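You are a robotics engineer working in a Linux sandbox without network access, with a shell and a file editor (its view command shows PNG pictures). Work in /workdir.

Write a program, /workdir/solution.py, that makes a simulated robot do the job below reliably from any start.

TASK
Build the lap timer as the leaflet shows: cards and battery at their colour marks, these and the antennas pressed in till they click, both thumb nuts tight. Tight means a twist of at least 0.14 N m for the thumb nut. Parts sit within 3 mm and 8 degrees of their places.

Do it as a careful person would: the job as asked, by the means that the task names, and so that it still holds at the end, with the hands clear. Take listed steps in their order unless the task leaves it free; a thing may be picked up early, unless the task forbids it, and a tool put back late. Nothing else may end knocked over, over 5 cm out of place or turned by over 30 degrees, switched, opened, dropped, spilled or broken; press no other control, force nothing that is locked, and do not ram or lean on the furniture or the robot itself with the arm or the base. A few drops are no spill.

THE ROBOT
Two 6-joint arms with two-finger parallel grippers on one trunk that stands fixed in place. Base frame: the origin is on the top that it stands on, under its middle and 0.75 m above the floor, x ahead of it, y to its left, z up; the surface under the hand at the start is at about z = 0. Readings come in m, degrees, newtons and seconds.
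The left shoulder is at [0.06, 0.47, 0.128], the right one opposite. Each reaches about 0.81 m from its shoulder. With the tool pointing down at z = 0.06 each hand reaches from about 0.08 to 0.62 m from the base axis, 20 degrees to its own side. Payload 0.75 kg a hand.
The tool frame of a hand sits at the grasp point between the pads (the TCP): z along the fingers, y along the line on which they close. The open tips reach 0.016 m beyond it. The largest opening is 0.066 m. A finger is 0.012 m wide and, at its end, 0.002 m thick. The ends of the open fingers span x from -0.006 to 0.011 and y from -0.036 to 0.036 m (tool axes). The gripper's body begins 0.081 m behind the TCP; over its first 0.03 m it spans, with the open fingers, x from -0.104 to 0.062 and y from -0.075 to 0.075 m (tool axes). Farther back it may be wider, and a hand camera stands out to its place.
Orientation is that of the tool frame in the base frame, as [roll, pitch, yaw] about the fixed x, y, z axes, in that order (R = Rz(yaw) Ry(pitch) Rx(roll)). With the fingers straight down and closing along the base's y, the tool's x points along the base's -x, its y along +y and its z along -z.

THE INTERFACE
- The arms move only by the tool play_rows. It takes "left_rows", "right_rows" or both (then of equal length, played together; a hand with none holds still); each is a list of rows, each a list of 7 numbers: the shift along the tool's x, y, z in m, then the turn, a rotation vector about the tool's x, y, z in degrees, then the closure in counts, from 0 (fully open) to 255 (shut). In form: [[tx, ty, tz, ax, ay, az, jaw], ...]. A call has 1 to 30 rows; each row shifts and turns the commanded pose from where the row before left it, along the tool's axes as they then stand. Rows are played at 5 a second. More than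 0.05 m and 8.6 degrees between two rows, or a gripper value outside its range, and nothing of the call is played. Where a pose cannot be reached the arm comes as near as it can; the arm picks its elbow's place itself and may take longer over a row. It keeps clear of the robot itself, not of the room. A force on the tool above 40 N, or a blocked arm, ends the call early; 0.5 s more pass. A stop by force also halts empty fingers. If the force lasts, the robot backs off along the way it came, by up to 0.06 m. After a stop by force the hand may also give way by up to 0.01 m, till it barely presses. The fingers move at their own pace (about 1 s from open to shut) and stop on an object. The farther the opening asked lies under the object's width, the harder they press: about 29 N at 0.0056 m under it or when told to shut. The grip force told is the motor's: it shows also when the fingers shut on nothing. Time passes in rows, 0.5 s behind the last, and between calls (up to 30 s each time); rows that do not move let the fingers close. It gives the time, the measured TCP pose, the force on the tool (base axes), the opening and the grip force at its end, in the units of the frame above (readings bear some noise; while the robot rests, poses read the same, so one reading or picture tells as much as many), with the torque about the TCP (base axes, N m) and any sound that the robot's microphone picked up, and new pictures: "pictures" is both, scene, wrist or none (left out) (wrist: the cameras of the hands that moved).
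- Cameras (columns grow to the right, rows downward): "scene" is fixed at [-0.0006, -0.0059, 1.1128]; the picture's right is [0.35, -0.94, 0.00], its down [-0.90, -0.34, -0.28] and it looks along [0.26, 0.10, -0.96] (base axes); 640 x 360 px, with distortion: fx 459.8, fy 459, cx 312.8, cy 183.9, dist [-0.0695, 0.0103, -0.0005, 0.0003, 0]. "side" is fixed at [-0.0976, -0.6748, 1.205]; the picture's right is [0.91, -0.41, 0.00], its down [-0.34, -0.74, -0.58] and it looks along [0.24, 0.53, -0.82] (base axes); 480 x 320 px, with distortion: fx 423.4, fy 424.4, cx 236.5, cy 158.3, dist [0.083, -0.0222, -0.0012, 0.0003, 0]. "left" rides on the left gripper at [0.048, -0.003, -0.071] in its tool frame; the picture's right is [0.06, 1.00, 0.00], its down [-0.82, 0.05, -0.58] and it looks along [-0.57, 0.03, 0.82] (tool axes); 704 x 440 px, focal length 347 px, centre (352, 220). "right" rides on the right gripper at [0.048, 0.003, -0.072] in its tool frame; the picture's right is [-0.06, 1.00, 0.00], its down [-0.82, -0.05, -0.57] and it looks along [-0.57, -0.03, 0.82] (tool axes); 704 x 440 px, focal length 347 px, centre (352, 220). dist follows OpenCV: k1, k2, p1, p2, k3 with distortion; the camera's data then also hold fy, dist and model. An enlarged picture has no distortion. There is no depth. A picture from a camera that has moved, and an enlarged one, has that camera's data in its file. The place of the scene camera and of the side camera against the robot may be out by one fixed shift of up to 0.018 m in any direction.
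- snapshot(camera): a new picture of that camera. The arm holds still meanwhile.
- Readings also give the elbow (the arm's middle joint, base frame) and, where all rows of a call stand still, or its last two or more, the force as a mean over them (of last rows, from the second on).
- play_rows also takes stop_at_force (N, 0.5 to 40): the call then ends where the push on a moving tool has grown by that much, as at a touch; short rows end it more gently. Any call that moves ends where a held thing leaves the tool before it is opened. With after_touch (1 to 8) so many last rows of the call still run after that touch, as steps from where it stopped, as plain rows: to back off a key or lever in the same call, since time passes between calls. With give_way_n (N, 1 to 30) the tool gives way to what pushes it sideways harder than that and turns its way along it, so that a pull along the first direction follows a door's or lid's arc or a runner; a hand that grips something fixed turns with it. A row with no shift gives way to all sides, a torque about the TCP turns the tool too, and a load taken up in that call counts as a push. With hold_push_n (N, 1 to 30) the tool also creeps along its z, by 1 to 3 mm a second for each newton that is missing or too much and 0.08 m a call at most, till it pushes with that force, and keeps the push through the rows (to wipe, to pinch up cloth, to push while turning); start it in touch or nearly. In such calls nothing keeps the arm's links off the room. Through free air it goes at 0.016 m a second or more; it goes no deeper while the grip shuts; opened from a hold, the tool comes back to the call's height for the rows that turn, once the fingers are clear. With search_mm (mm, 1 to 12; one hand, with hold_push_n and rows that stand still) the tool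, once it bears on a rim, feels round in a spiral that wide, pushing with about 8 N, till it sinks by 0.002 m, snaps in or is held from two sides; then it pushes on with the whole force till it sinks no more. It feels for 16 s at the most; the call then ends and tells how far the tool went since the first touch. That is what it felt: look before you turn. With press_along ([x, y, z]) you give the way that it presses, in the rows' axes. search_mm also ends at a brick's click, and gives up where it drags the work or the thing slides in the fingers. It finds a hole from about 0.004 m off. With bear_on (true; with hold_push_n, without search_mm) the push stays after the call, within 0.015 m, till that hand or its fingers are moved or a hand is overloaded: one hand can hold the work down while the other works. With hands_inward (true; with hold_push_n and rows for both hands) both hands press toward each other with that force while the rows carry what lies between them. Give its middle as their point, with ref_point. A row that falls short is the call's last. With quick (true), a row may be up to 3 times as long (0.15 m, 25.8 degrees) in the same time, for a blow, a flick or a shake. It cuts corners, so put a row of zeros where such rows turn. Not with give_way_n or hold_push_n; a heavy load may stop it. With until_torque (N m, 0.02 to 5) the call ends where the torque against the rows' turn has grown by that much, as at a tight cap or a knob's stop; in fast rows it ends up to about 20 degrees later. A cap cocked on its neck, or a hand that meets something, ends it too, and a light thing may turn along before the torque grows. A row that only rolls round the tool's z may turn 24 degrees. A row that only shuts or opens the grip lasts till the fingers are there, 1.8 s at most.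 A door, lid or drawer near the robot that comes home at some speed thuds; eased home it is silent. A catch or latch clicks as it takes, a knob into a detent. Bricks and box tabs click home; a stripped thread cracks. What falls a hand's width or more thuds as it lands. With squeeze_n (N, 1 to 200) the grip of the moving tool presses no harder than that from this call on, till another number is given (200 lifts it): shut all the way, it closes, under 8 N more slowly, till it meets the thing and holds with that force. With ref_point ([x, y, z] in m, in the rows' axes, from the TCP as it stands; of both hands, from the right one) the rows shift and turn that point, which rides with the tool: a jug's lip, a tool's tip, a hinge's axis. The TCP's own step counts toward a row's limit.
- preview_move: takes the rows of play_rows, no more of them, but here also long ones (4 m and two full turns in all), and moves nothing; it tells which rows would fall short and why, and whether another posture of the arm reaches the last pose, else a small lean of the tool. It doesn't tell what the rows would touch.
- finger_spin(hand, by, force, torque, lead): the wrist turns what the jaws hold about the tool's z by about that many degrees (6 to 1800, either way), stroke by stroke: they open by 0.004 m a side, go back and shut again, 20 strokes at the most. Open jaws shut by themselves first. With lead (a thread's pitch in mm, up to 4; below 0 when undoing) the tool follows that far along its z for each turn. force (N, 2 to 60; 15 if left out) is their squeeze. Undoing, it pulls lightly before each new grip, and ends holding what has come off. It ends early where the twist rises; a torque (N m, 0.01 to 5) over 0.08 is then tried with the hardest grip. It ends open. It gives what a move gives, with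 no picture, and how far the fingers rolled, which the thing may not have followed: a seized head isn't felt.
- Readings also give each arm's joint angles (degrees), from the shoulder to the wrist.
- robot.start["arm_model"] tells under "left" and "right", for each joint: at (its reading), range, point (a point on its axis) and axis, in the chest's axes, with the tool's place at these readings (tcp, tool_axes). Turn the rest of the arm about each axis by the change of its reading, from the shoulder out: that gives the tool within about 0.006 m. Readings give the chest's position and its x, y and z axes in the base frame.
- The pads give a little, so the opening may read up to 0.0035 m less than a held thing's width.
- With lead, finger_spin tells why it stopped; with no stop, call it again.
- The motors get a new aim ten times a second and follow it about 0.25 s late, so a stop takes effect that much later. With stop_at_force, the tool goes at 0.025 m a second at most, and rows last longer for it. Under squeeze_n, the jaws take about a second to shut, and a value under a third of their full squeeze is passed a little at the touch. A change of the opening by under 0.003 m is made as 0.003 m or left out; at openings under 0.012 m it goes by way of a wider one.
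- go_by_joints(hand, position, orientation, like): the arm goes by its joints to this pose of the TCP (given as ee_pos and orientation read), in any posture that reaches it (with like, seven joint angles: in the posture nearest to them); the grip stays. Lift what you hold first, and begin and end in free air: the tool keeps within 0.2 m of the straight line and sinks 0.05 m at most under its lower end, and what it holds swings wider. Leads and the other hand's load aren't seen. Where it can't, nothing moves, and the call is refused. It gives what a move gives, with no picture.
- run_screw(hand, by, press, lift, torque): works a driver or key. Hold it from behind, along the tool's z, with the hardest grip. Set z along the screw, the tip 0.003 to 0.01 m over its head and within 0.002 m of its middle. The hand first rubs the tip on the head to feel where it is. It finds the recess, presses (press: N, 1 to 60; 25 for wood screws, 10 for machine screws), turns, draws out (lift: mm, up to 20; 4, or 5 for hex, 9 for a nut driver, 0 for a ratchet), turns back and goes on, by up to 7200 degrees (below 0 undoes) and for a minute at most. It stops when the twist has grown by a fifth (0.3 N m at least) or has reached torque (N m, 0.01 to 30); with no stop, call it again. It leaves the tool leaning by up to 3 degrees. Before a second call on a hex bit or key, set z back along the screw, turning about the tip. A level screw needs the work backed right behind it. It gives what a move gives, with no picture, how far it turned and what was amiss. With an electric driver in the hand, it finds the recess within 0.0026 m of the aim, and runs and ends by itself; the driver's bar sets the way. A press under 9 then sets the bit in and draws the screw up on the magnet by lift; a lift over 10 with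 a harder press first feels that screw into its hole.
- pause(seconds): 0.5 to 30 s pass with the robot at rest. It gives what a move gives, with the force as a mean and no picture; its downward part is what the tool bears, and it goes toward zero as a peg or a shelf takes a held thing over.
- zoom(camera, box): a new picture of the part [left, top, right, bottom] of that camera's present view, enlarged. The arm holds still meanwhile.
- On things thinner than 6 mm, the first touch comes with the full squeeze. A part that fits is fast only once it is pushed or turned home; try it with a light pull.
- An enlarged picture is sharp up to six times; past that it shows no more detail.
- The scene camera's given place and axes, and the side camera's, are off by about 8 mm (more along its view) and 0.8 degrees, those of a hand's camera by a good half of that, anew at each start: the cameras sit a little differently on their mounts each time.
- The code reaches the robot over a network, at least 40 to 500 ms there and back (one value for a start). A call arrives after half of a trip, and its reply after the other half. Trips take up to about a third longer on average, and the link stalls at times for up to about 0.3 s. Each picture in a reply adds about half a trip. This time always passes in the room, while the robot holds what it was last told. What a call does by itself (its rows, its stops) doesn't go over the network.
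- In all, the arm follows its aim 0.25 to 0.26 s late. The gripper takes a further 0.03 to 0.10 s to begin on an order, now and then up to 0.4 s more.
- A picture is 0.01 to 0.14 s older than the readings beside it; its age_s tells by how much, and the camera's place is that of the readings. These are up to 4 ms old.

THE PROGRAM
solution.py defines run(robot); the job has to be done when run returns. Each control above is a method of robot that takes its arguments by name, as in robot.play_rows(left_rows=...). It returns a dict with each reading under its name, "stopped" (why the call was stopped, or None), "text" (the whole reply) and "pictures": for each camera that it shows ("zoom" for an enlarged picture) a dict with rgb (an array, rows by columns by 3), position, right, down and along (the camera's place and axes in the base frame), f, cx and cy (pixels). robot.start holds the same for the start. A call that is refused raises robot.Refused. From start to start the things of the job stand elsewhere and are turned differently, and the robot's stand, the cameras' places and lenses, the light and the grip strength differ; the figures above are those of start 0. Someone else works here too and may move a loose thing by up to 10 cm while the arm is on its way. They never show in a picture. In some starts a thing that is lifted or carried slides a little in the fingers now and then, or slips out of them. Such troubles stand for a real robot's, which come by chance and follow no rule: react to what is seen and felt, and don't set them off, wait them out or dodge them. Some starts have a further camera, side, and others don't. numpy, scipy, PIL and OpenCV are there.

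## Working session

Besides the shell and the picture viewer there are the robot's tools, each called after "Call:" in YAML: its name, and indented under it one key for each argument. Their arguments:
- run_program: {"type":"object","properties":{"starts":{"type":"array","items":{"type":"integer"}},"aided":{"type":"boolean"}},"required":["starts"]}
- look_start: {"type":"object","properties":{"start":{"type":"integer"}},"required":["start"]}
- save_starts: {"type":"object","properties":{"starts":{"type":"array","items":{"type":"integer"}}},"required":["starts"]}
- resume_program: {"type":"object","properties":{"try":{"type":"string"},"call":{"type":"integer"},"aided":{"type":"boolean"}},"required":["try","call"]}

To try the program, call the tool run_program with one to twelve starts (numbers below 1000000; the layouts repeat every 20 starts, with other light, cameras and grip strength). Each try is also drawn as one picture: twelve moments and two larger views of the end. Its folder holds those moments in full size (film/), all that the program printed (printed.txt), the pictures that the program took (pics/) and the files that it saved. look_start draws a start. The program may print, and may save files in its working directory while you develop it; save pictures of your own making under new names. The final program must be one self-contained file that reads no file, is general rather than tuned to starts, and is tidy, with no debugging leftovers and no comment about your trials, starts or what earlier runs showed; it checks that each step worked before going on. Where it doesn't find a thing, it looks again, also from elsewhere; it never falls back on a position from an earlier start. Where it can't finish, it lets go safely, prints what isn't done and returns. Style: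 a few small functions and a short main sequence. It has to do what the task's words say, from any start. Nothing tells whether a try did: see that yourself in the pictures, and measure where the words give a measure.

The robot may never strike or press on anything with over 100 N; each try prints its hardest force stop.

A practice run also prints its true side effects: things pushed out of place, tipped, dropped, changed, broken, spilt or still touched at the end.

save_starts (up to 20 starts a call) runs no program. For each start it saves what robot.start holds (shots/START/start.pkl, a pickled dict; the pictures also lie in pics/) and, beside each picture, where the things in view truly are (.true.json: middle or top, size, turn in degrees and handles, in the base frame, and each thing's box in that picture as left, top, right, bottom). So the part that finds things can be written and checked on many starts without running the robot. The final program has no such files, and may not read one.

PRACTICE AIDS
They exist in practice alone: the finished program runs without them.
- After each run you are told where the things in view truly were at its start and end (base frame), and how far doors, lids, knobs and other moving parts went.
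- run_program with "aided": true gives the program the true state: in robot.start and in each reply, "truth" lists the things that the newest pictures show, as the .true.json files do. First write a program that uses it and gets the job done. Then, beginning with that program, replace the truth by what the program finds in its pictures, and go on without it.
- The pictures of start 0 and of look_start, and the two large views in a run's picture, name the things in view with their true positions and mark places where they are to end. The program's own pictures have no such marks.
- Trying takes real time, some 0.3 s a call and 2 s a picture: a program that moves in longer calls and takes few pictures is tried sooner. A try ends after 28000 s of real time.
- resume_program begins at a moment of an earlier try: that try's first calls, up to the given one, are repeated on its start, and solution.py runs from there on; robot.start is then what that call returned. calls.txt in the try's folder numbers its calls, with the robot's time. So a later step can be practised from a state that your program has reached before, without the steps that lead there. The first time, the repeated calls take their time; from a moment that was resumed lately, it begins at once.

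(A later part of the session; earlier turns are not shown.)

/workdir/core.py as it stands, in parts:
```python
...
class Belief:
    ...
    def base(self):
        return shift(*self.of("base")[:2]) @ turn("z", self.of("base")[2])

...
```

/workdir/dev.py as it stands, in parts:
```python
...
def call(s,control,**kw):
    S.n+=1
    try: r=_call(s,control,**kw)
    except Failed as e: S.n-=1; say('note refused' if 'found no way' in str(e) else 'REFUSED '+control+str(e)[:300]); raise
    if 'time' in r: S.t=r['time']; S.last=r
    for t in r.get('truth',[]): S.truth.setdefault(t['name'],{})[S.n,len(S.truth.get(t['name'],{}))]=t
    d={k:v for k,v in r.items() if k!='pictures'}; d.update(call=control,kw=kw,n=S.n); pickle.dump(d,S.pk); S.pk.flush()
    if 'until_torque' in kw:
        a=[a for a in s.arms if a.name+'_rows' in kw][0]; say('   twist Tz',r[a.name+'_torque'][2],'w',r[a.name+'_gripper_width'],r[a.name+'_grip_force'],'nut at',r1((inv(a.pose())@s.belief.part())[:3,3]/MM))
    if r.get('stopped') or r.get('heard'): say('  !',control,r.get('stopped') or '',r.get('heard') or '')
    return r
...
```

Call:
run_program:
  starts: [292,298,282,286,281,283,285,289,294,299,288,297]
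  aided: true

```text
start 292: the program ran to its end; ended at 1536 s after 1105 calls; force stops 0; side effects: none; picture: runs/035_start292/film.png
truly, at the start (base frame, m): timer base middle [0.206, -0.163, 0.031], turned -176.0 degrees; timer cover middle [0.327, 0.357, 0.02], turned -172.0 degrees; receiver card middle [0.268, 0.176, 0.025], turned 170.0 degrees; receiver card middle [0.28, 0.251, 0.025], turned 170.0 degrees; receiver card middle [0.262, 0.139, 0.026], turned 171.0 degrees; receiver card middle [0.274, 0.214, 0.025], turned 171.0 degrees; timer battery middle [0.144, 0.035, 0.011], turned 85.0 degrees; thumb nut middle [0.246, -0.328, 0.007], turned -136.0 degrees; thumb nut middle [0.158, -0.391, 0.007], turned 58.0 degrees; antenna middle [0.332, -0.268, 0.043], turned 180.0 degrees; antenna middle [0.332, -0.316, 0.043], turned 180.0 degrees; antenna middle [0.332, -0.364, 0.043], turned 180.0 degrees; antenna middle [0.332, -0.412, 0.043], turned 180.0 degrees; leaflet middle [0.51, -0.041, 0.133], turned -80.0 degrees; card holder middle [0.271, 0.172, 0.007], turned -99.0 degrees; antenna holder middle [0.332, -0.34, 0.007], turned -90.0 degrees
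truly, at the end (base frame, m): timer base middle [0.205, -0.17, 0.031], turned -176.0 degrees; timer cover middle [0.203, -0.152, 0.036], turned 4.0 degrees; receiver card middle [0.283, -0.145, 0.03], turned 94.0 degrees; receiver card middle [0.247, -0.147, 0.03], turned -86.0 degrees; receiver card middle [0.212, -0.15, 0.029], turned 94.0 degrees; receiver card middle [0.176, -0.152, 0.029], turned 94.0 degrees; timer battery middle [0.132, -0.156, 0.029], turned 94.0 degrees; thumb nut middle [0.315, -0.142, 0.061], turned 110.0 degrees; thumb nut middle [0.092, -0.159, 0.062], turned 30.0 degrees; antenna middle [0.289, -0.201, 0.045], turned -162.0 degrees; antenna middle [0.235, -0.205, 0.045], turned 135.0 degrees; antenna middle [0.181, -0.209, 0.045], turned -77.0 degrees; antenna middle [0.127, -0.213, 0.045], turned -124.0 degrees; cracked boom middle [0.218, 0.591, 0.024], turned -82.0 degrees; antenna holder middle [0.329, -0.341, 0.007], turned -90.0 degrees; boom middle [0.243, 0.801, 0.024], turned -120.0 degrees
orange card: the orange card twists in the fingers
thumb nut 2: the hand did not get round the thumb nut 2

start 298: the program ran to its end; ended at 1588 s after 979 calls; force stops 0; side effects: none; picture: runs/035_start298/film.png
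truly, at the start (base frame, m): timer base middle [0.327, -0.066, 0.031], turned -94.0 degrees; timer cover middle [0.27, 0.223, 0.02], turned 102.0 degrees; receiver card middle [0.153, 0.162, 0.025], turned 178.0 degrees; receiver card middle [0.154, 0.238, 0.025], turned 179.0 degrees; receiver card middle [0.152, 0.125, 0.026], turned 179.0 degrees; receiver card middle [0.153, 0.2, 0.025], turned 179.0 degrees; timer battery middle [0.042, -0.08, 0.011], turned -105.0 degrees; thumb nut middle [0.231, -0.166, 0.007], turned -92.0 degrees; thumb nut middle [0.118, -0.261, 0.007], turned 143.0 degrees; antenna middle [0.271, -0.276, 0.043], turned 174.0 degrees; antenna middle [0.266, -0.324, 0.043], turned 174.0 degrees; antenna middle [0.26, -0.372, 0.043], turned 174.0 degrees; antenna middle [0.255, -0.419, 0.043], turned 174.0 degrees; leaflet middle [0.508, -0.035, 0.133], turned -89.0 degrees; antenna holder middle [0.263, -0.348, 0.007], turned -96.0 degrees; card holder middle [0.155, 0.159, 0.007], turned -91.0 degrees
truly, at the end (base frame, m): timer base middle [0.321, -0.067, 0.031], turned -96.0 degrees; timer cover middle [0.302, -0.065, 0.036], turned 84.0 degrees; receiver card middle [0.309, 0.015, 0.029], turned -6.0 degrees; receiver card middle [0.306, -0.021, 0.029], turned -6.0 degrees; receiver card middle [0.302, -0.057, 0.029], turned 174.0 degrees; receiver card middle [0.299, -0.093, 0.03], turned -6.0 degrees; timer battery middle [0.294, -0.137, 0.029], turned 174.0 degrees; thumb nut middle [0.313, 0.047, 0.061], turned -118.0 degrees; thumb nut middle [0.291, -0.176, 0.062], turned 131.0 degrees; antenna middle [0.365, 0.01, 0.045], turned -25.0 degrees; antenna middle [0.36, -0.043, 0.045], turned 121.0 degrees; antenna middle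 [0.355, -0.097, 0.045], turned 130.0 degrees; antenna middle [0.35, -0.151, 0.045], turned -141.0 degrees; cracked boom middle [0.168, 0.591, 0.024], turned -82.0 degrees; antenna holder middle [0.262, -0.349, 0.007], turned -96.0 degrees; boom middle [0.192, 0.801, 0.024], turned -120.0 degrees

start 282: the program ran to its end; ended at 1246 s after 986 calls; force stops 0; side effects: none; picture: runs/035_start282/film.png
truly, at the start (base frame, m): timer base middle [0.287, -0.029, 0.031], turned -36.0 degrees; timer cover middle [0.482, 0.32, 0.02], turned -119.0 degrees; receiver card middle [0.325, 0.235, 0.026], turned -175.0 degrees; receiver card middle [0.318, 0.31, 0.025], turned -175.0 degrees; receiver card middle [0.328, 0.197, 0.026], turned -175.0 degrees; receiver card middle [0.321, 0.273, 0.025], turned -175.0 degrees; timer battery middle [0.213, 0.152, 0.011], turned 75.0 degrees; thumb nut middle [0.316, -0.358, 0.007], turned -115.0 degrees; antenna middle [0.392, -0.203, 0.043], turned -166.0 degrees; antenna middle [0.404, -0.25, 0.043], turned -166.0 degrees; antenna middle [0.416, -0.296, 0.043], turned -166.0 degrees; antenna middle [0.428, -0.343, 0.043], turned -166.0 degrees; card holder middle [0.328, 0.232, 0.007], turned -85.0 degrees; antenna holder middle [0.41, -0.273, 0.007], turned -76.0 degrees; leaflet middle [0.587, -0.068, 0.133], turned -94.0 degrees
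truly, at the end (base frame, m): timer base middle [0.287, -0.027, 0.031], turned -38.0 degrees; timer cover middle [0.276, -0.041, 0.036], turned 142.0 degrees; receiver card middle [0.212, 0.007, 0.03], turned -128.0 degrees; receiver card middle [0.241, -0.015, 0.029], turned -127.0 degrees; receiver card middle [0.269, -0.037, 0.029], turned -128.0 degrees; receiver card middle [0.298, -0.059, 0.029], turned 53.0 degrees; timer battery middle [0.332, -0.086, 0.029], turned -128.0 degrees; thumb nut middle [0.187, 0.027, 0.061], turned 38.0 degrees; thumb nut middle [0.364, -0.111, 0.062], turned 44.0 degrees; antenna middle [0.246, 0.052, 0.045], turned -10.0 degrees; antenna middle [0.288, 0.019, 0.045], turned -131.0 degrees; antenna middle [0.331, -0.014, 0.045], turned -152.0 degrees; antenna middle [0.374, -0.047, 0.045], turned -130.0 degrees; cracked boom middle [0.268, 0.641, 0.024], turned -82.0 degrees; card holder middle [0.324, 0.232, 0.007], turned -85.0 degrees; antenna holder middle [0.408, -0.274, 0.007], turned -75.0 degrees

start 286: the program ran to its end; ended at 1316 s after 933 calls; force stops 0; side effects: none; picture: runs/035_start286/film.png
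truly, at the start (base frame, m): timer base middle [0.29, -0.059, 0.031], turned -175.0 degrees; timer cover middle [0.373, 0.212, 0.02], turned -83.0 degrees; receiver card middle [0.26, 0.27, 0.026], turned -176.0 degrees; receiver card middle [0.254, 0.346, 0.025], turned -176.0 degrees; receiver card middle [0.263, 0.233, 0.026], turned -175.0 degrees; receiver card middle [0.257, 0.308, 0.025], turned -176.0 degrees; timer battery middle [0.262, 0.086, 0.011], turned 157.0 degrees; thumb nut middle [0.105, -0.11, 0.007], turned 123.0 degrees; thumb nut middle [0.172, -0.203, 0.007], turned -8.0 degrees; antenna middle [0.339, -0.209, 0.043], turned -167.0 degrees; antenna middle [0.349, -0.256, 0.043], turned -167.0 degrees; antenna middle [0.36, -0.302, 0.043], turned -167.0 degrees; antenna middle [0.371, -0.349, 0.043], turned -167.0 degrees; leaflet middle [0.553, -0.005, 0.133], turned -85.0 degrees; antenna holder middle [0.355, -0.279, 0.007], turned -77.0 degrees; card holder middle [0.263, 0.267, 0.007], turned -86.0 degrees
truly, at the end (base frame, m): timer base middle [0.288, -0.064, 0.031], turned -174.0 degrees; timer cover middle [0.286, -0.045, 0.036], turned 6.0 degrees; receiver card middle [0.366, -0.037, 0.029], turned -84.0 degrees; receiver card middle [0.33, -0.04, 0.029], turned 96.0 degrees; receiver card middle [0.294, -0.044, 0.029], turned 96.0 degrees; receiver card middle [0.259, -0.047, 0.029], turned -84.0 degrees; timer battery middle [0.215, -0.052, 0.029], turned 96.0 degrees; thumb nut middle [0.175, -0.056, 0.062], turned -118.0 degrees; thumb nut middle [0.398, -0.033, 0.061], turned -130.0 degrees; antenna middle [0.373, -0.092, 0.045], turned -158.0 degrees; antenna middle [0.319, -0.098, 0.045], turned -68.0 degrees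; antenna middle [0.265, -0.103, 0.045], turned 160.0 degrees; antenna middle [0.212, -0.108, 0.045], turned -119.0 degrees; cracked boom middle [0.218, 0.691, 0.024], turned -82.0 degrees; card holder middle [0.259, 0.267, 0.007], turned -86.0 degrees; antenna holder middle [0.353, -0.28, 0.007], turned -77.0 degrees

start 281: the program ran to its end; ended at 1166 s after 928 calls; force stops 0; side effects: none; picture: runs/035_start281/film.png
truly, at the start (base frame, m): timer base middle [0.346, -0.08, 0.031], turned -90.0 degrees; timer cover middle [0.352, 0.191, 0.02], turned -81.0 degrees; receiver card middle [0.227, 0.197, 0.025], turned 173.0 degrees; receiver card middle [0.236, 0.273, 0.025], turned 173.0 degrees; receiver card middle [0.223, 0.16, 0.026], turned 174.0 degrees; receiver card middle [0.231, 0.235, 0.025], turned 174.0 degrees; timer battery middle [0.218, -0.051, 0.011], turned -99.0 degrees; thumb nut middle [0.223, -0.144, 0.007], turned 5.0 degrees; thumb nut middle [0.212, -0.239, 0.007], turned -21.0 degrees; antenna middle [0.383, -0.266, 0.043], turned -169.0 degrees; antenna middle [0.392, -0.314, 0.043], turned -169.0 degrees; antenna middle [0.401, -0.361, 0.043], turned -169.0 degrees; antenna middle [0.411, -0.408, 0.043], turned -169.0 degrees; card holder middle [0.23, 0.194, 0.007], turned -96.0 degrees; antenna holder middle [0.397, -0.337, 0.007], turned -79.0 degrees; leaflet middle [0.61, 0.002, 0.133], turned -88.0 degrees
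truly, at the end (base frame, m): timer base middle [0.34, -0.08, 0.031], turned -92.0 degrees; timer cover middle [0.322, -0.08, 0.036], turned -92.0 degrees; receiver card middle [0.324, 0.0, 0.03], turned 178.0 degrees; receiver card middle [0.323, -0.036, 0.029], turned -2.0 degrees; receiver card middle [0.321, -0.072, 0.029], turned 178.0 degrees; receiver card middle [0.32, -0.108, 0.029], turned 178.0 degrees; timer battery middle [0.318, -0.152, 0.029], turned 178.0 degrees; thumb nut middle [0.325, 0.032, 0.061], turned -167.0 degrees; thumb nut middle [0.317, -0.192, 0.062], turned 172.0 degrees; antenna middle [0.38, -0.001, 0.045], turned 3.0 degrees; antenna middle [0.378, -0.055, 0.045], turned -129.0 degrees; antenna middle [0.376, -0.109, 0.045], turned -129.0 degrees; antenna middle [0.374, -0.163, 0.045], turned -52.0 degrees; cracked boom middle [0.268, 0.591, 0.024], turned -82.0 degrees; antenna holder middle [0.395, -0.338, 0.007], turned -78.0 degrees; card holder middle [0.226, 0.194, 0.007], turned -96.0 degrees

start 283: the program ran to its end; ended at 1218 s after 955 calls; force stops 0; side effects: none; picture: runs/035_start283/film.png
truly, at the start (base frame, m): timer base middle [0.227, 0.052, 0.031], turned -23.0 degrees; timer cover middle [0.365, 0.319, 0.02], turned -96.0 degrees; receiver card middle [0.256, 0.305, 0.025], turned 179.0 degrees; receiver card middle [0.257, 0.381, 0.025], turned 179.0 degrees; receiver card middle [0.256, 0.268, 0.026], turned 180.0 degrees; receiver card middle [0.257, 0.344, 0.025], turned 180.0 degrees; timer battery middle [0.192, 0.219, 0.011], turned 57.0 degrees; thumb nut middle [0.265, -0.119, 0.007], turned 42.0 degrees; thumb nut middle [0.124, -0.131, 0.007], turned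 -134.0 degrees; antenna middle [0.378, -0.151, 0.043], turned 161.0 degrees; antenna middle [0.362, -0.197, 0.043], turned 161.0 degrees; antenna middle [0.346, -0.242, 0.043], turned 161.0 degrees; antenna middle [0.331, -0.287, 0.043], turned 161.0 degrees; antenna holder middle [0.354, -0.219, 0.007], turned -109.0 degrees; leaflet middle [0.547, 0.031, 0.133], turned -96.0 degrees; card holder middle [0.259, 0.302, 0.007], turned -90.0 degrees
truly, at the end (base frame, m): timer base middle [0.227, 0.056, 0.031], turned -28.0 degrees; timer cover middle [0.219, 0.039, 0.036], turned -28.0 degrees; receiver card middle [0.148, 0.076, 0.029], turned -118.0 degrees; receiver card middle [0.179, 0.059, 0.029], turned -118.0 degrees; receiver card middle [0.211, 0.043, 0.029], turned -118.0 degrees; receiver card middle [0.243, 0.026, 0.03], turned -118.0 degrees; timer battery middle [0.282, 0.006, 0.03], turned -118.0 degrees; thumb nut middle [0.119, 0.091, 0.061], turned 3.0 degrees; thumb nut middle [0.317, -0.013, 0.062], turned -84.0 degrees; antenna middle [0.173, 0.126, 0.045], turned 134.0 degrees; antenna middle [0.22, 0.101, 0.045], turned 34.0 degrees; antenna middle [0.268, 0.076, 0.045], turned -34.0 degrees; antenna middle [0.316, 0.05, 0.045], turned 46.0 degrees; card holder middle [0.256, 0.302, 0.007], turned -90.0 degrees; cracked boom middle [0.218, 0.691, 0.024], turned -82.0 degrees; antenna holder middle [0.352, -0.221, 0.007], turned -110.0 degrees

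start 285: the program ran to its end; ended at 1476 s after 1033 calls; force stops 0; side effects: none; picture: runs/035_start285/film.png
truly, at the start (base frame, m): timer base middle [0.256, -0.035, 0.031], turned 178.0 degrees; timer cover middle [0.349, 0.295, 0.02], turned 92.0 degrees; receiver card middle [0.233, 0.2, 0.025], turned 171.0 degrees; receiver card middle [0.244, 0.275, 0.025], turned 171.0 degrees; receiver card middle [0.227, 0.163, 0.026], turned 172.0 degrees; receiver card middle [0.238, 0.238, 0.025], turned 172.0 degrees; timer battery middle [0.039, 0.131, 0.011], turned -3.0 degrees; thumb nut middle [0.197, -0.139, 0.007], turned -5.0 degrees; thumb nut middle [0.108, -0.193, 0.007], turned -7.0 degrees; antenna middle [0.366, -0.177, 0.043], turned 171.0 degrees; antenna middle [0.359, -0.224, 0.043], turned 171.0 degrees; antenna middle [0.351, -0.272, 0.043], turned 171.0 degrees; antenna middle [0.344, -0.319, 0.043], turned 171.0 degrees; leaflet middle [0.528, -0.055, 0.133], turned -93.0 degrees; card holder middle [0.235, 0.196, 0.007], turned -98.0 degrees; antenna holder middle [0.355, -0.248, 0.007], turned -99.0 degrees
truly, at the end (base frame, m): timer base middle [0.257, -0.04, 0.031], turned 176.0 degrees; timer cover middle [0.258, -0.021, 0.036], turned 176.0 degrees; receiver card middle [0.338, -0.027, 0.03], turned 85.0 degrees; receiver card middle [0.302, -0.024, 0.029], turned -94.0 degrees; receiver card middle [0.267, -0.021, 0.029], turned -94.0 degrees; receiver card middle [0.231, -0.018, 0.029], turned -94.0 degrees; timer battery middle [0.187, -0.016, 0.029], turned 86.0 degrees; thumb nut middle [0.37, -0.029, 0.061], turned 172.0 degrees; thumb nut middle [0.147, -0.012, 0.062], turned 113.0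 degrees; antenna middle [0.335, -0.083, 0.045], turned -164.0 degrees; antenna middle [0.281, -0.079, 0.045], turned 166.0 degrees; antenna middle [0.227, -0.074, 0.045], turned 119.0 degrees; antenna middle [0.173, -0.07, 0.045], turned -57.0 degrees; cracked boom middle [0.218, 0.691, 0.024], turned -82.0 degrees; card holder middle [0.232, 0.198, 0.007], turned -98.0 degrees; antenna holder middle [0.353, -0.25, 0.007], turned -99.0 degrees

start 289: the program ran to its end; ended at 1228 s after 927 calls; force stops 0; side effects: none; picture: runs/035_start289/film.png
truly, at the start (base frame, m): timer base middle [0.296, -0.13, 0.031], turned -90.0 degrees; timer cover middle [0.054, 0.194, 0.02], turned -70.0 degrees; receiver card middle [0.26, 0.162, 0.025], turned -171.0 degrees; receiver card middle [0.248, 0.237, 0.025], turned -171.0 degrees; receiver card middle [0.266, 0.125, 0.026], turned -171.0 degrees; receiver card middle [0.254, 0.2, 0.025], turned -171.0 degrees; timer battery middle [0.17, -0.014, 0.011], turned 37.0 degrees; thumb nut middle [0.133, -0.148, 0.007], turned 21.0 degrees; thumb nut middle [0.155, -0.377, 0.007], turned -102.0 degrees; antenna middle [0.297, -0.327, 0.043], turned -166.0 degrees; antenna middle [0.308, -0.374, 0.043], turned -166.0 degrees; antenna middle [0.319, -0.421, 0.043], turned -166.0 degrees; antenna middle [0.331, -0.467, 0.043], turned -166.0 degrees; antenna holder middle [0.314, -0.397, 0.007], turned -76.0 degrees; cracked boom middle [0.218, 0.541, 0.024], turned -82.0 degrees; leaflet middle [0.533, -0.189, 0.133], turned -100.0 degrees
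truly, at the end (base frame, m): timer base middle [0.29, -0.132, 0.031], turned -91.0 degrees; timer cover middle [0.271, -0.132, 0.036], turned -91.0 degrees; receiver card middle [0.271, -0.052, 0.029], turned -180.0 degrees; receiver card middle [0.271, -0.088, 0.029], turned 0.0 degrees; receiver card middle [0.27, -0.124, 0.029], turned 179.0 degrees; receiver card middle [0.27, -0.16, 0.029], turned 180.0 degrees; timer battery middle [0.269, -0.204, 0.03], turned 179.0 degrees; thumb nut middle [0.272, -0.02, 0.061], turned -113.0 degrees; thumb nut middle [0.269, -0.244, 0.062], turned 168.0 degrees; antenna middle [0.327, -0.052, 0.045], turned -125.0 degrees; antenna middle [0.327, -0.106, 0.045], turned -55.0 degrees; antenna middle [0.326, -0.16, 0.045], turned -115.0 degrees; antenna middle [0.326, -0.214, 0.045], turned 155.0 degrees; cracked boom middle [0.218, 0.541, 0.024], turned -82.0 degrees; antenna holder middle [0.312, -0.398, 0.007], turned -77.0 degrees; boom middle [0.243, 0.751, 0.024], turned -120.0 degrees

start 294: the program ran to its end; ended at 1508 s after 989 calls; force stops 0; side effects: none; picture: runs/035_start294/film.png
truly, at the start (base frame, m): timer base middle [0.145, -0.15, 0.031], turned 92.0 degrees; timer cover middle [0.427, 0.329, 0.02], turned -79.0 degrees; receiver card middle [0.143, 0.209, 0.025], turned 165.0 degrees; receiver card middle [0.162, 0.283, 0.025], turned 165.0 degrees; receiver card middle [0.134, 0.173, 0.026], turned 166.0 degrees; receiver card middle [0.152, 0.246, 0.025], turned 166.0 degrees; timer battery middle [0.272, 0.056, 0.011], turned 169.0 degrees; thumb nut middle [0.241, -0.232, 0.007], turned -25.0 degrees; thumb nut middle [0.278, -0.162, 0.007], turned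 -173.0 degrees; antenna middle [0.332, -0.218, 0.043], turned 180.0 degrees; antenna middle [0.332, -0.266, 0.043], turned 180.0 degrees; antenna middle [0.332, -0.314, 0.043], turned 180.0 degrees; antenna middle [0.332, -0.362, 0.043], turned 180.0 degrees; antenna holder middle [0.332, -0.29, 0.007], turned -90.0 degrees; leaflet middle [0.478, -0.093, 0.133], turned -89.0 degrees; card holder middle [0.145, 0.205, 0.007], turned -104.0 degrees
truly, at the end (base frame, m): timer base middle [0.138, -0.153, 0.031], turned 90.0 degrees; timer cover middle [0.156, -0.153, 0.036], turned -90.0 degrees; receiver card middle [0.156, -0.234, 0.03], turned 180.0 degrees; receiver card middle [0.156, -0.198, 0.029], turned 0.0 degrees; receiver card middle [0.156, -0.162, 0.029], turned -180.0 degrees; receiver card middle [0.157, -0.126, 0.029], turned -1.0 degrees; timer battery middle [0.156, -0.082, 0.03], turned 0.0 degrees; thumb nut middle [0.156, -0.266, 0.061], turned -112.0 degrees; thumb nut middle [0.157, -0.042, 0.062], turned -24.0 degrees; antenna middle [0.1, -0.234, 0.045], turned -136.0 degrees; antenna middle [0.1, -0.18, 0.045], turned -53.0 degrees; antenna middle [0.101, -0.126, 0.045], turned -120.0 degrees; antenna middle [0.101, -0.072, 0.045], turned -124.0 degrees; cracked boom middle [0.218, 0.641, 0.024], turned -82.0 degrees; antenna holder middle [0.331, -0.291, 0.007], turned -90.0 degrees; card holder middle [0.143, 0.206, 0.007], turned -104.0 degrees

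start 299: the program ran to its end; ended at 2138 s after 1291 calls; force stops 0; side effects: none; picture: runs/035_start299/film.png
truly, at the start (base frame, m): timer base middle [0.321, -0.101, 0.031], turned -164.0 degrees; timer cover middle [0.523, 0.127, 0.02], turned -3.0 degrees; receiver card middle [0.265, 0.18, 0.026], turned 171.0 degrees; receiver card middle [0.277, 0.254, 0.025], turned 170.0 degrees; receiver card middle [0.258, 0.142, 0.026], turned 171.0 degrees; receiver card middle [0.271, 0.217, 0.025], turned 171.0 degrees; timer battery middle [0.152, -0.066, 0.011], turned 113.0 degrees; thumb nut middle [0.263, -0.282, 0.007], turned -57.0 degrees; thumb nut middle [0.168, -0.401, 0.007], turned -121.0 degrees; antenna middle [0.358, -0.253, 0.043], turned -162.0 degrees; antenna middle [0.372, -0.299, 0.043], turned -162.0 degrees; antenna middle [0.387, -0.344, 0.043], turned -162.0 degrees; antenna middle [0.402, -0.39, 0.043], turned -162.0 degrees; antenna holder middle [0.38, -0.321, 0.007], turned -72.0 degrees; card holder middle [0.267, 0.176, 0.007], turned -99.0 degrees; leaflet middle [0.609, -0.221, 0.133], turned -93.0 degrees
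truly, at the end (base frame, m): timer base middle [0.322, -0.111, 0.031], turned -165.0 degrees; timer cover middle [0.317, -0.094, 0.036], turned -165.0 degrees; receiver card middle [0.394, -0.072, 0.029], turned -75.0 degrees; receiver card middle [0.359, -0.082, 0.029], turned 104.0 degrees; receiver card middle [0.324, -0.091, 0.029], turned 105.0 degrees; receiver card middle [0.29, -0.1, 0.029], turned -75.0 degrees; timer battery middle [0.247, -0.112, 0.029], turned 105.0 degrees; thumb nut middle [0.425, -0.064, 0.061], turned -155.0 degrees; thumb nut middle [0.209, -0.122, 0.062], turned 160.0 degrees; antenna middle [0.409, -0.126, 0.045], turned -147.0 degrees; antenna middle [0.357, -0.14, 0.045], turned -156.0 degrees; antenna middle [0.305, -0.154, 0.045], turned -144.0 degrees; antenna middle [0.253, -0.168, 0.045], turned 157.0 degrees; cracked boom middle [0.268, 0.541, 0.024], turned -82.0 degrees; antenna holder middle [0.378, -0.322, 0.007], turned -72.0 degrees; boom middle [0.293, 0.751, 0.024], turned -120.0 degrees
battery: stopped (right hand): the held thing left the tool; the commanded pose is now the measured one
battery: the battery sinks beside its place
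thumb nut 1: the thumb nut 1 does not get tight

start 288: the program ran to its end; ended at 1454 s after 989 calls; force stops 0; side effects: none; picture: runs/035_start288/film.png
truly, at the start (base frame, m): timer base middle [0.222, 0.026, 0.031], turned 21.0 degrees; timer cover middle [0.371, 0.277, 0.02], turned 110.0 degrees; receiver card middle [0.134, 0.3, 0.026], turned 165.0 degrees; receiver card middle [0.154, 0.373, 0.025], turned 165.0 degrees; receiver card middle [0.124, 0.264, 0.026], turned 165.0 degrees; receiver card middle [0.144, 0.337, 0.025], turned 165.0 degrees; timer battery middle [0.248, 0.195, 0.011], turned -11.0 degrees; thumb nut middle [0.222, -0.131, 0.007], turned -144.0 degrees; thumb nut middle [0.234, -0.179, 0.007], turned 116.0 degrees; antenna middle [0.326, -0.153, 0.043], turned -167.0 degrees; antenna middle [0.337, -0.2, 0.043], turned -167.0 degrees; antenna middle [0.347, -0.247, 0.043], turned -167.0 degrees; antenna middle [0.358, -0.293, 0.043], turned -167.0 degrees; leaflet middle [0.556, 0.074, 0.133], turned -90.0 degrees; card holder middle [0.136, 0.296, 0.007], turned -105.0 degrees; antenna holder middle [0.342, -0.223, 0.007], turned -77.0 degrees
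truly, at the end (base frame, m): timer base middle [0.223, 0.029, 0.031], turned 22.0 degrees; timer cover middle [0.23, 0.012, 0.036], turned 22.0 degrees; receiver card middle [0.156, -0.019, 0.029], turned 112.0 degrees; receiver card middle [0.189, -0.005, 0.029], turned 112.0 degrees; receiver card middle [0.222, 0.008, 0.029], turned 112.0 degrees; receiver card middle [0.256, 0.021, 0.029], turned 112.0 degrees; timer battery middle [0.297, 0.038, 0.029], turned -68.0 degrees; thumb nut middle [0.126, -0.031, 0.061], turned 71.0 degrees; thumb nut middle [0.334, 0.053, 0.062], turned -108.0 degrees; antenna middle [0.134, 0.033, 0.045], turned 156.0 degrees; antenna middle [0.184, 0.053, 0.045], turned 159.0 degrees; antenna middle [0.234, 0.073, 0.045], turned 10.0 degrees; antenna middle [0.284, 0.093, 0.045], turned -141.0 degrees; card holder middle [0.134, 0.297, 0.007], turned -105.0 degrees; cracked boom middle [0.218, 0.741, 0.024], turned -82.0 degrees; antenna holder middle [0.34, -0.225, 0.007], turned -77.0 degrees

start 297: the program ran to its end; ended at 1480 s after 1098 calls; force stops 0; side effects: none; picture: runs/035_start297/film.png
truly, at the start (base frame, m): timer base middle [0.3, 0.05, 0.031], turned -23.0 degrees; timer cover middle [0.361, 0.334, 0.02], turned 76.0 degrees; receiver card middle [0.214, 0.312, 0.026], turned 166.0 degrees; receiver card middle [0.233, 0.386, 0.026], turned 166.0 degrees; receiver card middle [0.205, 0.275, 0.026], turned 166.0 degrees; receiver card middle [0.223, 0.349, 0.026], turned 166.0 degrees; timer battery middle [0.194, 0.233, 0.026], turned 166.0 degrees; thumb nut middle [0.234, -0.165, 0.007], turned 67.0 degrees; thumb nut middle [0.131, -0.169, 0.007], turned -97.0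 degrees; antenna middle [0.452, -0.178, 0.043], turned 159.0 degrees; antenna middle [0.435, -0.222, 0.043], turned 159.0 degrees; antenna middle [0.418, -0.267, 0.043], turned 159.0 degrees; antenna middle [0.401, -0.312, 0.043], turned 159.0 degrees; antenna holder middle [0.426, -0.245, 0.007], turned -111.0 degrees; card holder middle [0.213, 0.308, 0.007], turned -104.0 degrees; leaflet middle [0.592, 0.105, 0.133], turned -88.0 degrees
truly, at the end (base frame, m): timer base middle [0.309, 0.062, 0.031], turned -19.0 degrees; timer cover middle [0.303, 0.045, 0.036], turned 161.0 degrees; receiver card middle [0.227, 0.071, 0.029], turned -109.0 degrees; receiver card middle [0.261, 0.059, 0.029], turned -109.0 degrees; receiver card middle [0.295, 0.047, 0.029], turned -109.0 degrees; receiver card middle [0.329, 0.035, 0.029], turned -109.0 degrees; timer battery middle [0.37, 0.021, 0.029], turned -109.0 degrees; thumb nut middle [0.197, 0.081, 0.061], turned -98.0 degrees; thumb nut middle [0.408, 0.007, 0.062], turned 88.0 degrees; antenna middle [0.244, 0.124, 0.045], turned 175.0 degrees; antenna middle [0.295, 0.106, 0.045], turned 177.0 degrees; antenna middle [0.346, 0.088, 0.045], turned 175.0 degrees; antenna middle [0.397, 0.07, 0.045], turned -61.0 degrees; card holder middle [0.212, 0.309, 0.007], turned -104.0 degrees; cracked boom middle [0.268, 0.691, 0.024], turned -82.0 degrees; antenna holder middle [0.425, -0.246, 0.007], turned -111.0 degrees
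thumb nut 2: a pose is out of reach
antenna 2: the antenna 2 twists in the fingers
antenna 4: there is no view of the base
antenna 4: the antenna 4 is not where it was
```

```bash
cd /workdir
grep -h "INSPECT" runs/035*/log.txt | cut -c1-90 | awk '{$1="";print}' | sort | cut -c1-80; ls runs/035_start299 | grep -v jpg | grep -v '\.pk' 
```

```text
 INSPECT antenna 2 by -12 -0.2 -0.0 -0.9 -0.0 -0.7 -0.0
 INSPECT antenna 2 by -13 -0.2 -0.0 -0.3 0.0 0.0 0.0
 INSPECT antenna 2 by -14 0.1 -0.0 -0.8 -0.0 -0.1 0.0
 INSPECT antenna 2 by -3 -0.3 -0.0 0.6 -0.0 -0.5 0.0
 INSPECT antenna 2 by -9 0.3 -0.0 -0.7 -0.0 -0.3 -0.0
 INSPECT antenna 2 by 1 -0.8 -0.0 0.3 -0.0 -0.2 0.0
 INSPECT antenna 2 by 13 1.0 -0.0 -0.4 -0.0 0.1 0.0
 INSPECT antenna 2 by 15 -1.9 0.0 -0.1 -0.0 -0.4 -0.0
 INSPECT antenna 2 by 15 1.3 -0.0 -0.9 -0.0 0.5 -0.0
 INSPECT antenna 2 by 2 0.3 -0.0 -1.2 -0.0 -0.5 0.0
 INSPECT antenna 2 by 5 0.2 -0.0 0.1 -0.0 0.2 -0.0
 INSPECT antenna 2 by 5 0.6 0.0 0.4 0.0 0.4 -0.0
 INSPECT battery by -11 -0.0 2.8 -1.0 -1.1 0.0 0.0
 INSPECT battery by -13 0.0 -1.2 0.1 -0.5 -0.0 -0.0
 INSPECT battery by -16 -0.0 0.3 0.4 0.8 0.0 0.0
 INSPECT battery by -23 0.0 3.6 -0.6 -1.1 -0.0 -0.0
 INSPECT battery by -26 0.1 0.0 -0.0 0.0 0.0 0.0
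 INSPECT battery by -44 -0.0 -0.0 -0.4 -0.0 -0.1 0.0
 INSPECT battery by -8 0.0 4.1 -1.0 -6.3 -0.0 0.0
 INSPECT battery by 1 -0.0 -0.6 0.2 0.4 0.0 -0.0
 INSPECT battery by 25 -0.2 0.0 -1.7 0.0 -1.9 -0.0
 INSPECT battery by 29 0.0 0.3 0.3 1.0 -0.0 -0.0
 INSPECT battery by 3 -0.0 0.0 -0.7 0.1 0.0 -0.0
 INSPECT battery by 3 -0.0 0.2 -0.8 0.4 0.0 0.0
 INSPECT orange card by -0 0.3 0.0 0.2 0.0 0.2 -0.0
 INSPECT orange card by -14 0.0 -0.6 -0.8 1.0 -0.0 -0.0
 INSPECT orange card by -20 -0.0 4.4 -0.7 1.6 0.0 0.0
 INSPECT orange card by -23 -1.1 -0.0 1.3 0.0 -0.1 -0.0
 INSPECT orange card by -29 0.3 0.0 0.3 -0.0 -0.3 -0.0
 INSPECT orange card by 13 -0.9 0.0 -0.7 0.0 -0.1 0.0
 INSPECT orange card by 17 -0.0 0.0 -1.4 0.0 -0.1 -0.0
 INSPECT orange card by 25 -0.4 -0.0 -0.2 -0.0 0.0 -0.0
 INSPECT orange card by 29 0.1 0.0 0.4 0.0 -0.5 -0.0
 INSPECT orange card by 29 0.2 -0.0 0.3 -0.0 0.3 -0.0
 INSPECT orange card by 29 0.6 -0.0 1.1 -0.0 -0.4 -0.0
 INSPECT orange card by 33 -0.1 0.0 0.6 0.0 -0.7 -0.0
 INSPECT red card by -11 -1.0 0.0 -0.2 0.0 1.5 0.0
 INSPECT red card by -14 -0.0 -0.1 -1.4 0.0 0.0 0.0
 INSPECT red card by -23 -1.0 0.0 0.5 0.0 0.1 -0.0
 INSPECT red card by -25 -1.0 0.0 -0.0 0.0 -0.4 -0.0
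 INSPECT red card by -27 -0.5 0.0 0.0 0.0 -0.5 -0.0
 INSPECT red card by -5 -1.9 0.0 -3.4 0.0 0.9 -0.0
 INSPECT red card by -9 -0.2 0.0 0.3 0.0 -0.2 -0.0
 INSPECT red card by 10 1.5 0.0 -0.5 0.0 -0.4 -0.0
 INSPECT red card by 12 1.9 -0.0 1.2 -0.0 -4.7 -0.0
 INSPECT red card by 32 0.7 -0.0 -0.0 0.0 -0.0 -0.0
 INSPECT red card by 36 1.6 0.0 -0.3 0.0 -0.8 -0.0
 INSPECT red card by 5 -0.1 -0.0 -0.1 -0.0 -0.7 0.0
calls.txt
film
film.png
log.txt
pics
printed.txt
solution.py
```

```bash
cd /workdir && python3 lg.py 035 | sed 's/note refused//g' | grep -E "^035|<|BAD|END|p8.*p8|p4.*p4.*p4" | cut -c1-700
```

```text
035_start281 SURV SURV 
  886 antenna 4 right w18 tilt0 p8:0.4(0.9,-1.0) p12:0.2 p16:-0.1 p20:-0.4 SNAP p24:-1.3 END 928 t1166 lands 100
035_start282 SURV SURV 
  821 antenna 1 right w18 tilt15 BAD841cover0/8 p8:1.4(0.3,-1.2) p12:1.2 p16:0.8 SNAP p20:0.1 
  948 antenna 4 right w18 tilt0 p8:1.2(0.1,-1.3) p12:1.1 SNAP p16:0.2 END 986 t1246 lands 113
035_start283 SURV SURV 
  914 antenna 4 right w18 tilt15 p8:1.4(-0.3,-1.6) p12:1.3 SNAP p16:0.0 END 954 t1218 lands 104
035_start285 SURV SURV 
  987 antenna 4 right w18 tilt0 p8:1.3(-0.7,0.8) p12:1.1 p16:0.9 SNAP p20:-0.1 END 1033 t1476 lands 127
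035_start286 SURV SURV 
  894 antenna 4 right w18 tilt0 p8:1.4(-0.2,1.3) p12:1.1 SNAP p16:0.0 END 931 t1316 lands 99
035_start288 SURV SURV 
  57 red card left w34 tilt0 p8:8.9(-0.9,-0.3) p12:8.9 p16:8.9 p20:8.9 p8:3.3(-0.1,-0.0) SNAP p12:-0.5 
  575 thumb nut 2 right w20 tilt15 BAD596cover20/38 p4:7.9(6.2,-2.7) p4:4.5(0.6,-0.2) released 0.7 -0.4 6.4 tilt 0.1 TIGH . . . . . . s.08:147T s.145:18T s.25:40F s.25:40F s.25:39F 
  936 antenna 4 right w18 tilt30 BAD959cover8/8 p8:2.0(-0.7,-0.6) p12:1.9 SNAP p16:0.9 END 987 t1454 lands 113
035_start289 SURV SURV 
  884 antenna 4 right w18 tilt0 p8:0.9(0.1,-2.3) p12:0.7 p16:0.6 p20:0.1 p24:-0.2 SNAP p28:-1.0 END 924 t1228 lands 98
035_start292 SURV SURV 
  212 orange card left w9 tilt30 p8:8.0(0.9,1.9) p12:8.0 p16:7.9 p20:6.7 p8:8.5(0.2,1.0) p12:8.5 p16:8.4 p20:7.7 p8:8.5(0.1,2.9) p12:8.4 p16:8.4 p20:8.2 p8:8.1(0.2,-0.8) p12:8.1 p16:7.7 p20:6.5 p24:2.9 <313 FAILED the orange card twists in the fingers> SURV p8:3.4(0.5,-0.4) SNAP p12:1.5 
  684 thumb nut 2 right w20 tilt30       <701 FAILED the hand did not get round the thumb nut 2> SURV 
  952 antenna 2 right w18 tilt0 p8:7.4(0.9,-2.2) p12:7.3 p16:7.0 p20:6.9 p8:1.6(1.9,1.0) p12:1.4 SNAP p16:0.4 
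  1054 antenna 4 right w18 tilt0 p8:1.8(0.6,1.1) p12:1.0 p16:0.7 p20:0.1 SNAP p24:-0.4 END 1097 t1536 lands 122
035_start294 SURV SURV 
  945 antenna 4 right w18 tilt0 p8:1.9(-1.2,-0.3) p12:1.6 p16:1.4 SNAP p20:0.6 END 989 t1508 lands 116
035_start297 SURV SURV 
  214 battery left w44 tilt15  p8:6.0(0.1,-1.9) p12:6.0 p16:6.0 p20:6.0 p8:3.6(0.0,0.0) SNAP p12:-0.6 
  502 thumb nut 2 right w20 tilt15 p4:6.3(5.2,3.3) p4:4.3(0.4,-0.1) released 0.3 -0.4 5.5 tilt 0.2 TIGH . . . . . . [stopped in row 9 (right hand): the held thing left the tool; the comma] . <678 FAILED a pose is out of reach> SURV TIGH s.08:11T s.145:20T s.25:40F s.25:39F s.25:40F 
  786 antenna 1 right w18 tilt30 BAD808cover0/8 p8:1.4(-1.6,-1.0) p12:1.3 p16:1.1 SNAP p20:0.2 
  831 antenna 2 right w18 tilt30 BAD858cover0/8 p8:8.0(-1.7,2.1) p12:7.6 p16:7.5 p20:6.6 <878 FAILED the antenna 2 twists in the fingers> SURV p8:0.6(-0.8,-1.3) p12:0.4 p16:-0.1 SNAP p20:-0.6 
  969 antenna 4 right w18 tilt30 <984 FAILED there is no view of the base> SURV SET_ BAD1013part0/133 <1013 FAILED the antenna 4 is not where it was> SURV 
  1027 antenna 4 right w12 tilt4 HAND p8:2.2(-0.3,0.4) p12:2.0 p16:1.8 SNAP p20:0.8 END 1097 t1480 lands 114
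035_start298 SURV SURV 
  817 antenna 1 right w18 tilt15 BAD838cover5/11 p8:0.6(0.4,-0.7) SNAP p12:-0.2 
  938 antenna 4 right w18 tilt0 p8:0.8(0.9,-0.7) p12:0.6 SNAP p16:-0.5 END 978 t1588 lands 106
035_start299 SURV SURV 
  107 yellow card left w9 tilt30 p8:6.9(-1.7,1.7) p12:6.8 p16:6.8 p20:6.6 p8:3.3(-0.2,-0.2) SNAP p12:-0.2 
  263 battery left w44 tilt0 HAND [stopped (right hand): the held thing left the tool; the commanded pose] <316 FAILED stopped (right hand): the held thing left the tool; the commanded pose is> SURV 
  330 battery right w44 tilt0 p8:-3.0(3.7,2.7) p12:-3.0 p16:-3.0 p20:-3.5 p24:-3.8 p28:-3.9 p32:-3.9 p36:-4.0 p8:-4.0(3.5,3.2) p12:-4.7 p16:-4.7 p20:-4.8 p24:-4.9 p28:-5.0 p32:-5.0 p36:-5.4 p8:-3.3(3.7,4.7) p12:-5.3 p16:-5.5 p20:-5.5 p24:-5.5 p28:-5.5 p32:-5.5 p36:-5.5 p8:-2.8(3.9,1.5) p12:-5.7 p16:-5.7 p20:-5.7 p24:-5.8 p28:-5.9 p32:-6.0 p36:-6.1 <439 FAILED the battery sinks beside its place> SURV HAND        p8:5.4(0.3,-0.1) SNAP p12:0.1 
  583 thumb nut 1 right w20 tilt15 p4:6.6(-4.9,1.3) p4:4.7(-0.9,0.3) released -0.9 0.2 6.4 tilt 0.4 TIGH . . . . . . . s.08:41T s.145:40F s.08:5T s.145:40F s.08:7T s.145:39F s.08:9T s.145:40F s.08:8T s.145:39F <855 FAILED the thumb nut 1 does not get tight> SURV TIGH s.08:92T s.145:4T s.25:39F s.25:40F s.25:40F 
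  1233 antenna 4 right w18 tilt0 p8:1.7(1.1,-0.1) p12:1.6 p16:1.5 p20:1.4 SNAP p24:0.2 END 1283 t2138 lands 138
```

```bash
cd /workdir && awk '$1>=690 && $1<=950' runs/035_start299/log.txt | grep -E "twist|stroke|FAILED|!|nut " | cut -c1-190 | sed "s/'//g" | head -70; python3 - <<'E'
import glob,re,numpy as np
for d in sorted(glob.glob('/workdir/runs/03[125]*')):
    g=[l.split() for l in open(d+'/log.txt') if ' twist Tz' in l]
    if g: print(d[-3:],'%.1f'%np.median([float(w[6]) for w in g]),end=' | ')
E
```

```text
 692   stroke 0.08 turned 319 of 320 False
 694    nut -0.7 3.7 3.3 tilt 0.2 [([0.322, -0.103, 0.031], -165.0), ([0.425, -0.055, 0.064], 124.0)]
 701    twist Tz 0.12 w 0.0186 23.2 nut at 2.4 -1.1 13.7
 704   stroke 0.08 turned 319 of 320 False
 706    nut -0.6 5.2 2.9 tilt 0.3 [([0.322, -0.104, 0.031], -165.0), ([0.425, -0.057, 0.063], 164.0)]
 716    twist Tz 0.1 w 0.0186 23.8 nut at -0.6 -0.2 14.9
 719   stroke 0.08 turned 320 of 320 False
 721    nut -1.0 5.5 2.3 tilt 0.3 [([0.322, -0.104, 0.031], -165.0), ([0.425, -0.057, 0.062], -156.0)]
 727    twist Tz 0.14 w 0.0186 23.7 nut at 1.6 -0.0 15.1
 730   stroke 0.08 turned 320 of 320 False
 732    nut -1.6 5.9 1.8 tilt 0.3 [([0.322, -0.104, 0.031], -165.0), ([0.425, -0.057, 0.061], -115.0)]
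 738    twist Tz -0.2 w 0.0186 24.3 nut at 0.7 -0.7 16.1
 738   ! play_rows stopped in row 3 (right hand): the torque grew by the amount asked; the commanded pose is now the measured one 
 741   stroke 0.08 turned 41 of 320 True
 743    nut -1.3 5.9 1.6 tilt 0.3 [([0.322, -0.104, 0.031], -165.0), ([0.425, -0.057, 0.061], -146.0)]
 749    twist Tz 0.21 w 0.0186 24.2 nut at 3.5 -0.5 16.2
 752   stroke 0.145 turned 40 of 40 False
 754    nut -0.9 5.9 1.3 tilt 0.3 [([0.322, -0.104, 0.031], -165.0), ([0.425, -0.057, 0.061], -148.0)]
 761    twist Tz -0.21 w 0.0189 23.9 nut at -1.9 -0.2 17.7
 761   ! play_rows stopped in row 2 (right hand): the torque grew by the amount asked; the commanded pose is now the measured one 
 764   stroke 0.08 turned 5 of 320 True
 766    nut -0.8 6.0 0.9 tilt 0.3 [([0.322, -0.104, 0.031], -165.0), ([0.425, -0.057, 0.061], -139.0)]
 780    twist Tz 0.19 w 0.0186 24.2 nut at 4.7 -2.0 17.0
 783   stroke 0.145 turned 40 of 40 False
 785    nut -1.0 8.2 0.8 tilt 0.3 [([0.322, -0.105, 0.031], -166.0), ([0.426, -0.059, 0.061], -146.0)]
 792    twist Tz -0.19 w 0.0192 23.9 nut at 0.3 -0.1 18.2
 792   ! play_rows stopped in row 2 (right hand): the torque grew by the amount asked; the commanded pose is now the measured one 
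 795   stroke 0.08 turned 7 of 320 True
 797    nut -1.0 8.4 0.6 tilt 0.3 [([0.322, -0.105, 0.031], -166.0), ([0.426, -0.059, 0.061], -137.0)]
 803    twist Tz 0.22 w 0.0186 24.1 nut at 5.1 -0.1 16.7
 806   stroke 0.145 turned 39 of 40 False
 808    nut -0.8 8.2 0.4 tilt 0.3 [([0.322, -0.105, 0.031], -166.0), ([0.426, -0.059, 0.061], -146.0)]
 815    twist Tz -0.21 w 0.0192 24.3 nut at -1.0 -0.0 17.4
 815   ! play_rows stopped in row 3 (right hand): the torque grew by the amount asked; the commanded pose is now the measured one 
 818   stroke 0.08 turned 9 of 320 True
 820    nut -0.9 8.4 0.2 tilt 0.3 [([0.322, -0.105, 0.031], -166.0), ([0.426, -0.059, 0.061], -140.0)]
 826    twist Tz 0.29 w 0.0186 23.8 nut at 5.8 -0.7 17.6
 829   stroke 0.145 turned 40 of 40 False
 831    nut -1.1 9.3 0.1 tilt 0.3 [([0.322, -0.106, 0.031], -166.0), ([0.426, -0.06, 0.061], -144.0)]
 837    twist Tz -0.19 w 0.0189 24.2 nut at -0.3 -0.4 18.0
 837   ! play_rows stopped in row 2 (right hand): the torque grew by the amount asked; the commanded pose is now the measured one 
 840   stroke 0.08 turned 8 of 320 True
 842    nut -0.9 9.6 0.1 tilt 0.3 [([0.322, -0.106, 0.031], -166.0), ([0.426, -0.06, 0.061], -137.0)]
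 852    twist Tz 0.25 w 0.0186 24.3 nut at 4.1 -0.6 18.0
 855   stroke 0.145 turned 39 of 40 False
 855 FAILED the thumb nut 1 does not get tight
 875    nut -1.2 -0.1 2.1 tilt 0.0 [([0.322, -0.106, 0.031], -166.0), ([0.427, -0.061, 0.061], -145.0)]
 886    twist Tz -0.17 w 0.0186 24.1 nut at 1.0 -0.9 14.9
 886   ! play_rows stopped in row 6 (right hand): the torque grew by the amount asked; the commanded pose is now the measured one 
 889   stroke 0.08 turned 92 of 320 True
 891    nut -1.4 0.1 1.8 tilt 0.0 [([0.322, -0.106, 0.031], -166.0), ([0.427, -0.061, 0.061], -149.0)]
 905    twist Tz -0.22 w 0.0186 24.6 nut at 2.2 0.4 17.1
 905   ! play_rows stopped in row 3 (right hand): the torque grew by the amount asked; the commanded pose is now the measured one 
 908   stroke 0.145 turned 4 of 40 True
 910    nut -0.7 0.1 1.4 tilt 0.0 [([0.322, -0.106, 0.031], -166.0), ([0.427, -0.061, 0.061], -150.0)]
 916    twist Tz 0.2 w 0.0186 23.8 nut at 2.7 -1.1 16.7
 919   stroke 0.25 turned 39 of 40 False
 921    nut -1.1 0.8 1.2 tilt 0.0 [([0.322, -0.107, 0.031], -167.0), ([0.427, -0.062, 0.061], -152.0)]
 927    twist Tz 0.24 w 0.0186 23.4 nut at 1.2 -1.1 17.7
 930   stroke 0.25 turned 40 of 40 False
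 932    nut -1.1 1.9 1.3 tilt 0.1 [([0.322, -0.107, 0.031], -167.0), ([0.427, -0.063, 0.061], -155.0)]
 942    twist Tz 0.22 w 0.0186 23.4 nut at 5.4 -0.8 16.1
 945   stroke 0.25 turned 40 of 40 False
 945 t1594 TAKE thumb nut 2 right w20 tilt30 at 171.9 -400.8 -0.0
224 31.0 | 226 24.9 | 228 32.9 | 229 32.9 | 230 28.9 | 231 33.0 | 232 33.0 | 233 29.8 | 239 33.0 | 240 28.0 | 244 32.9 | 247 30.9 | 250 27.9 | 253 33.0 | 255 33.0 | 256 33.0 | 257 33.1 | 281 32.9 | 282 28.0 | 283 33.1 | 285 33.0 | 286 27.0 | 288 33.1 | 289 25.9 | 292 31.0 | 294 29.0 | 297 29.0 | 298 32.8 | 299 23.9 | 
```

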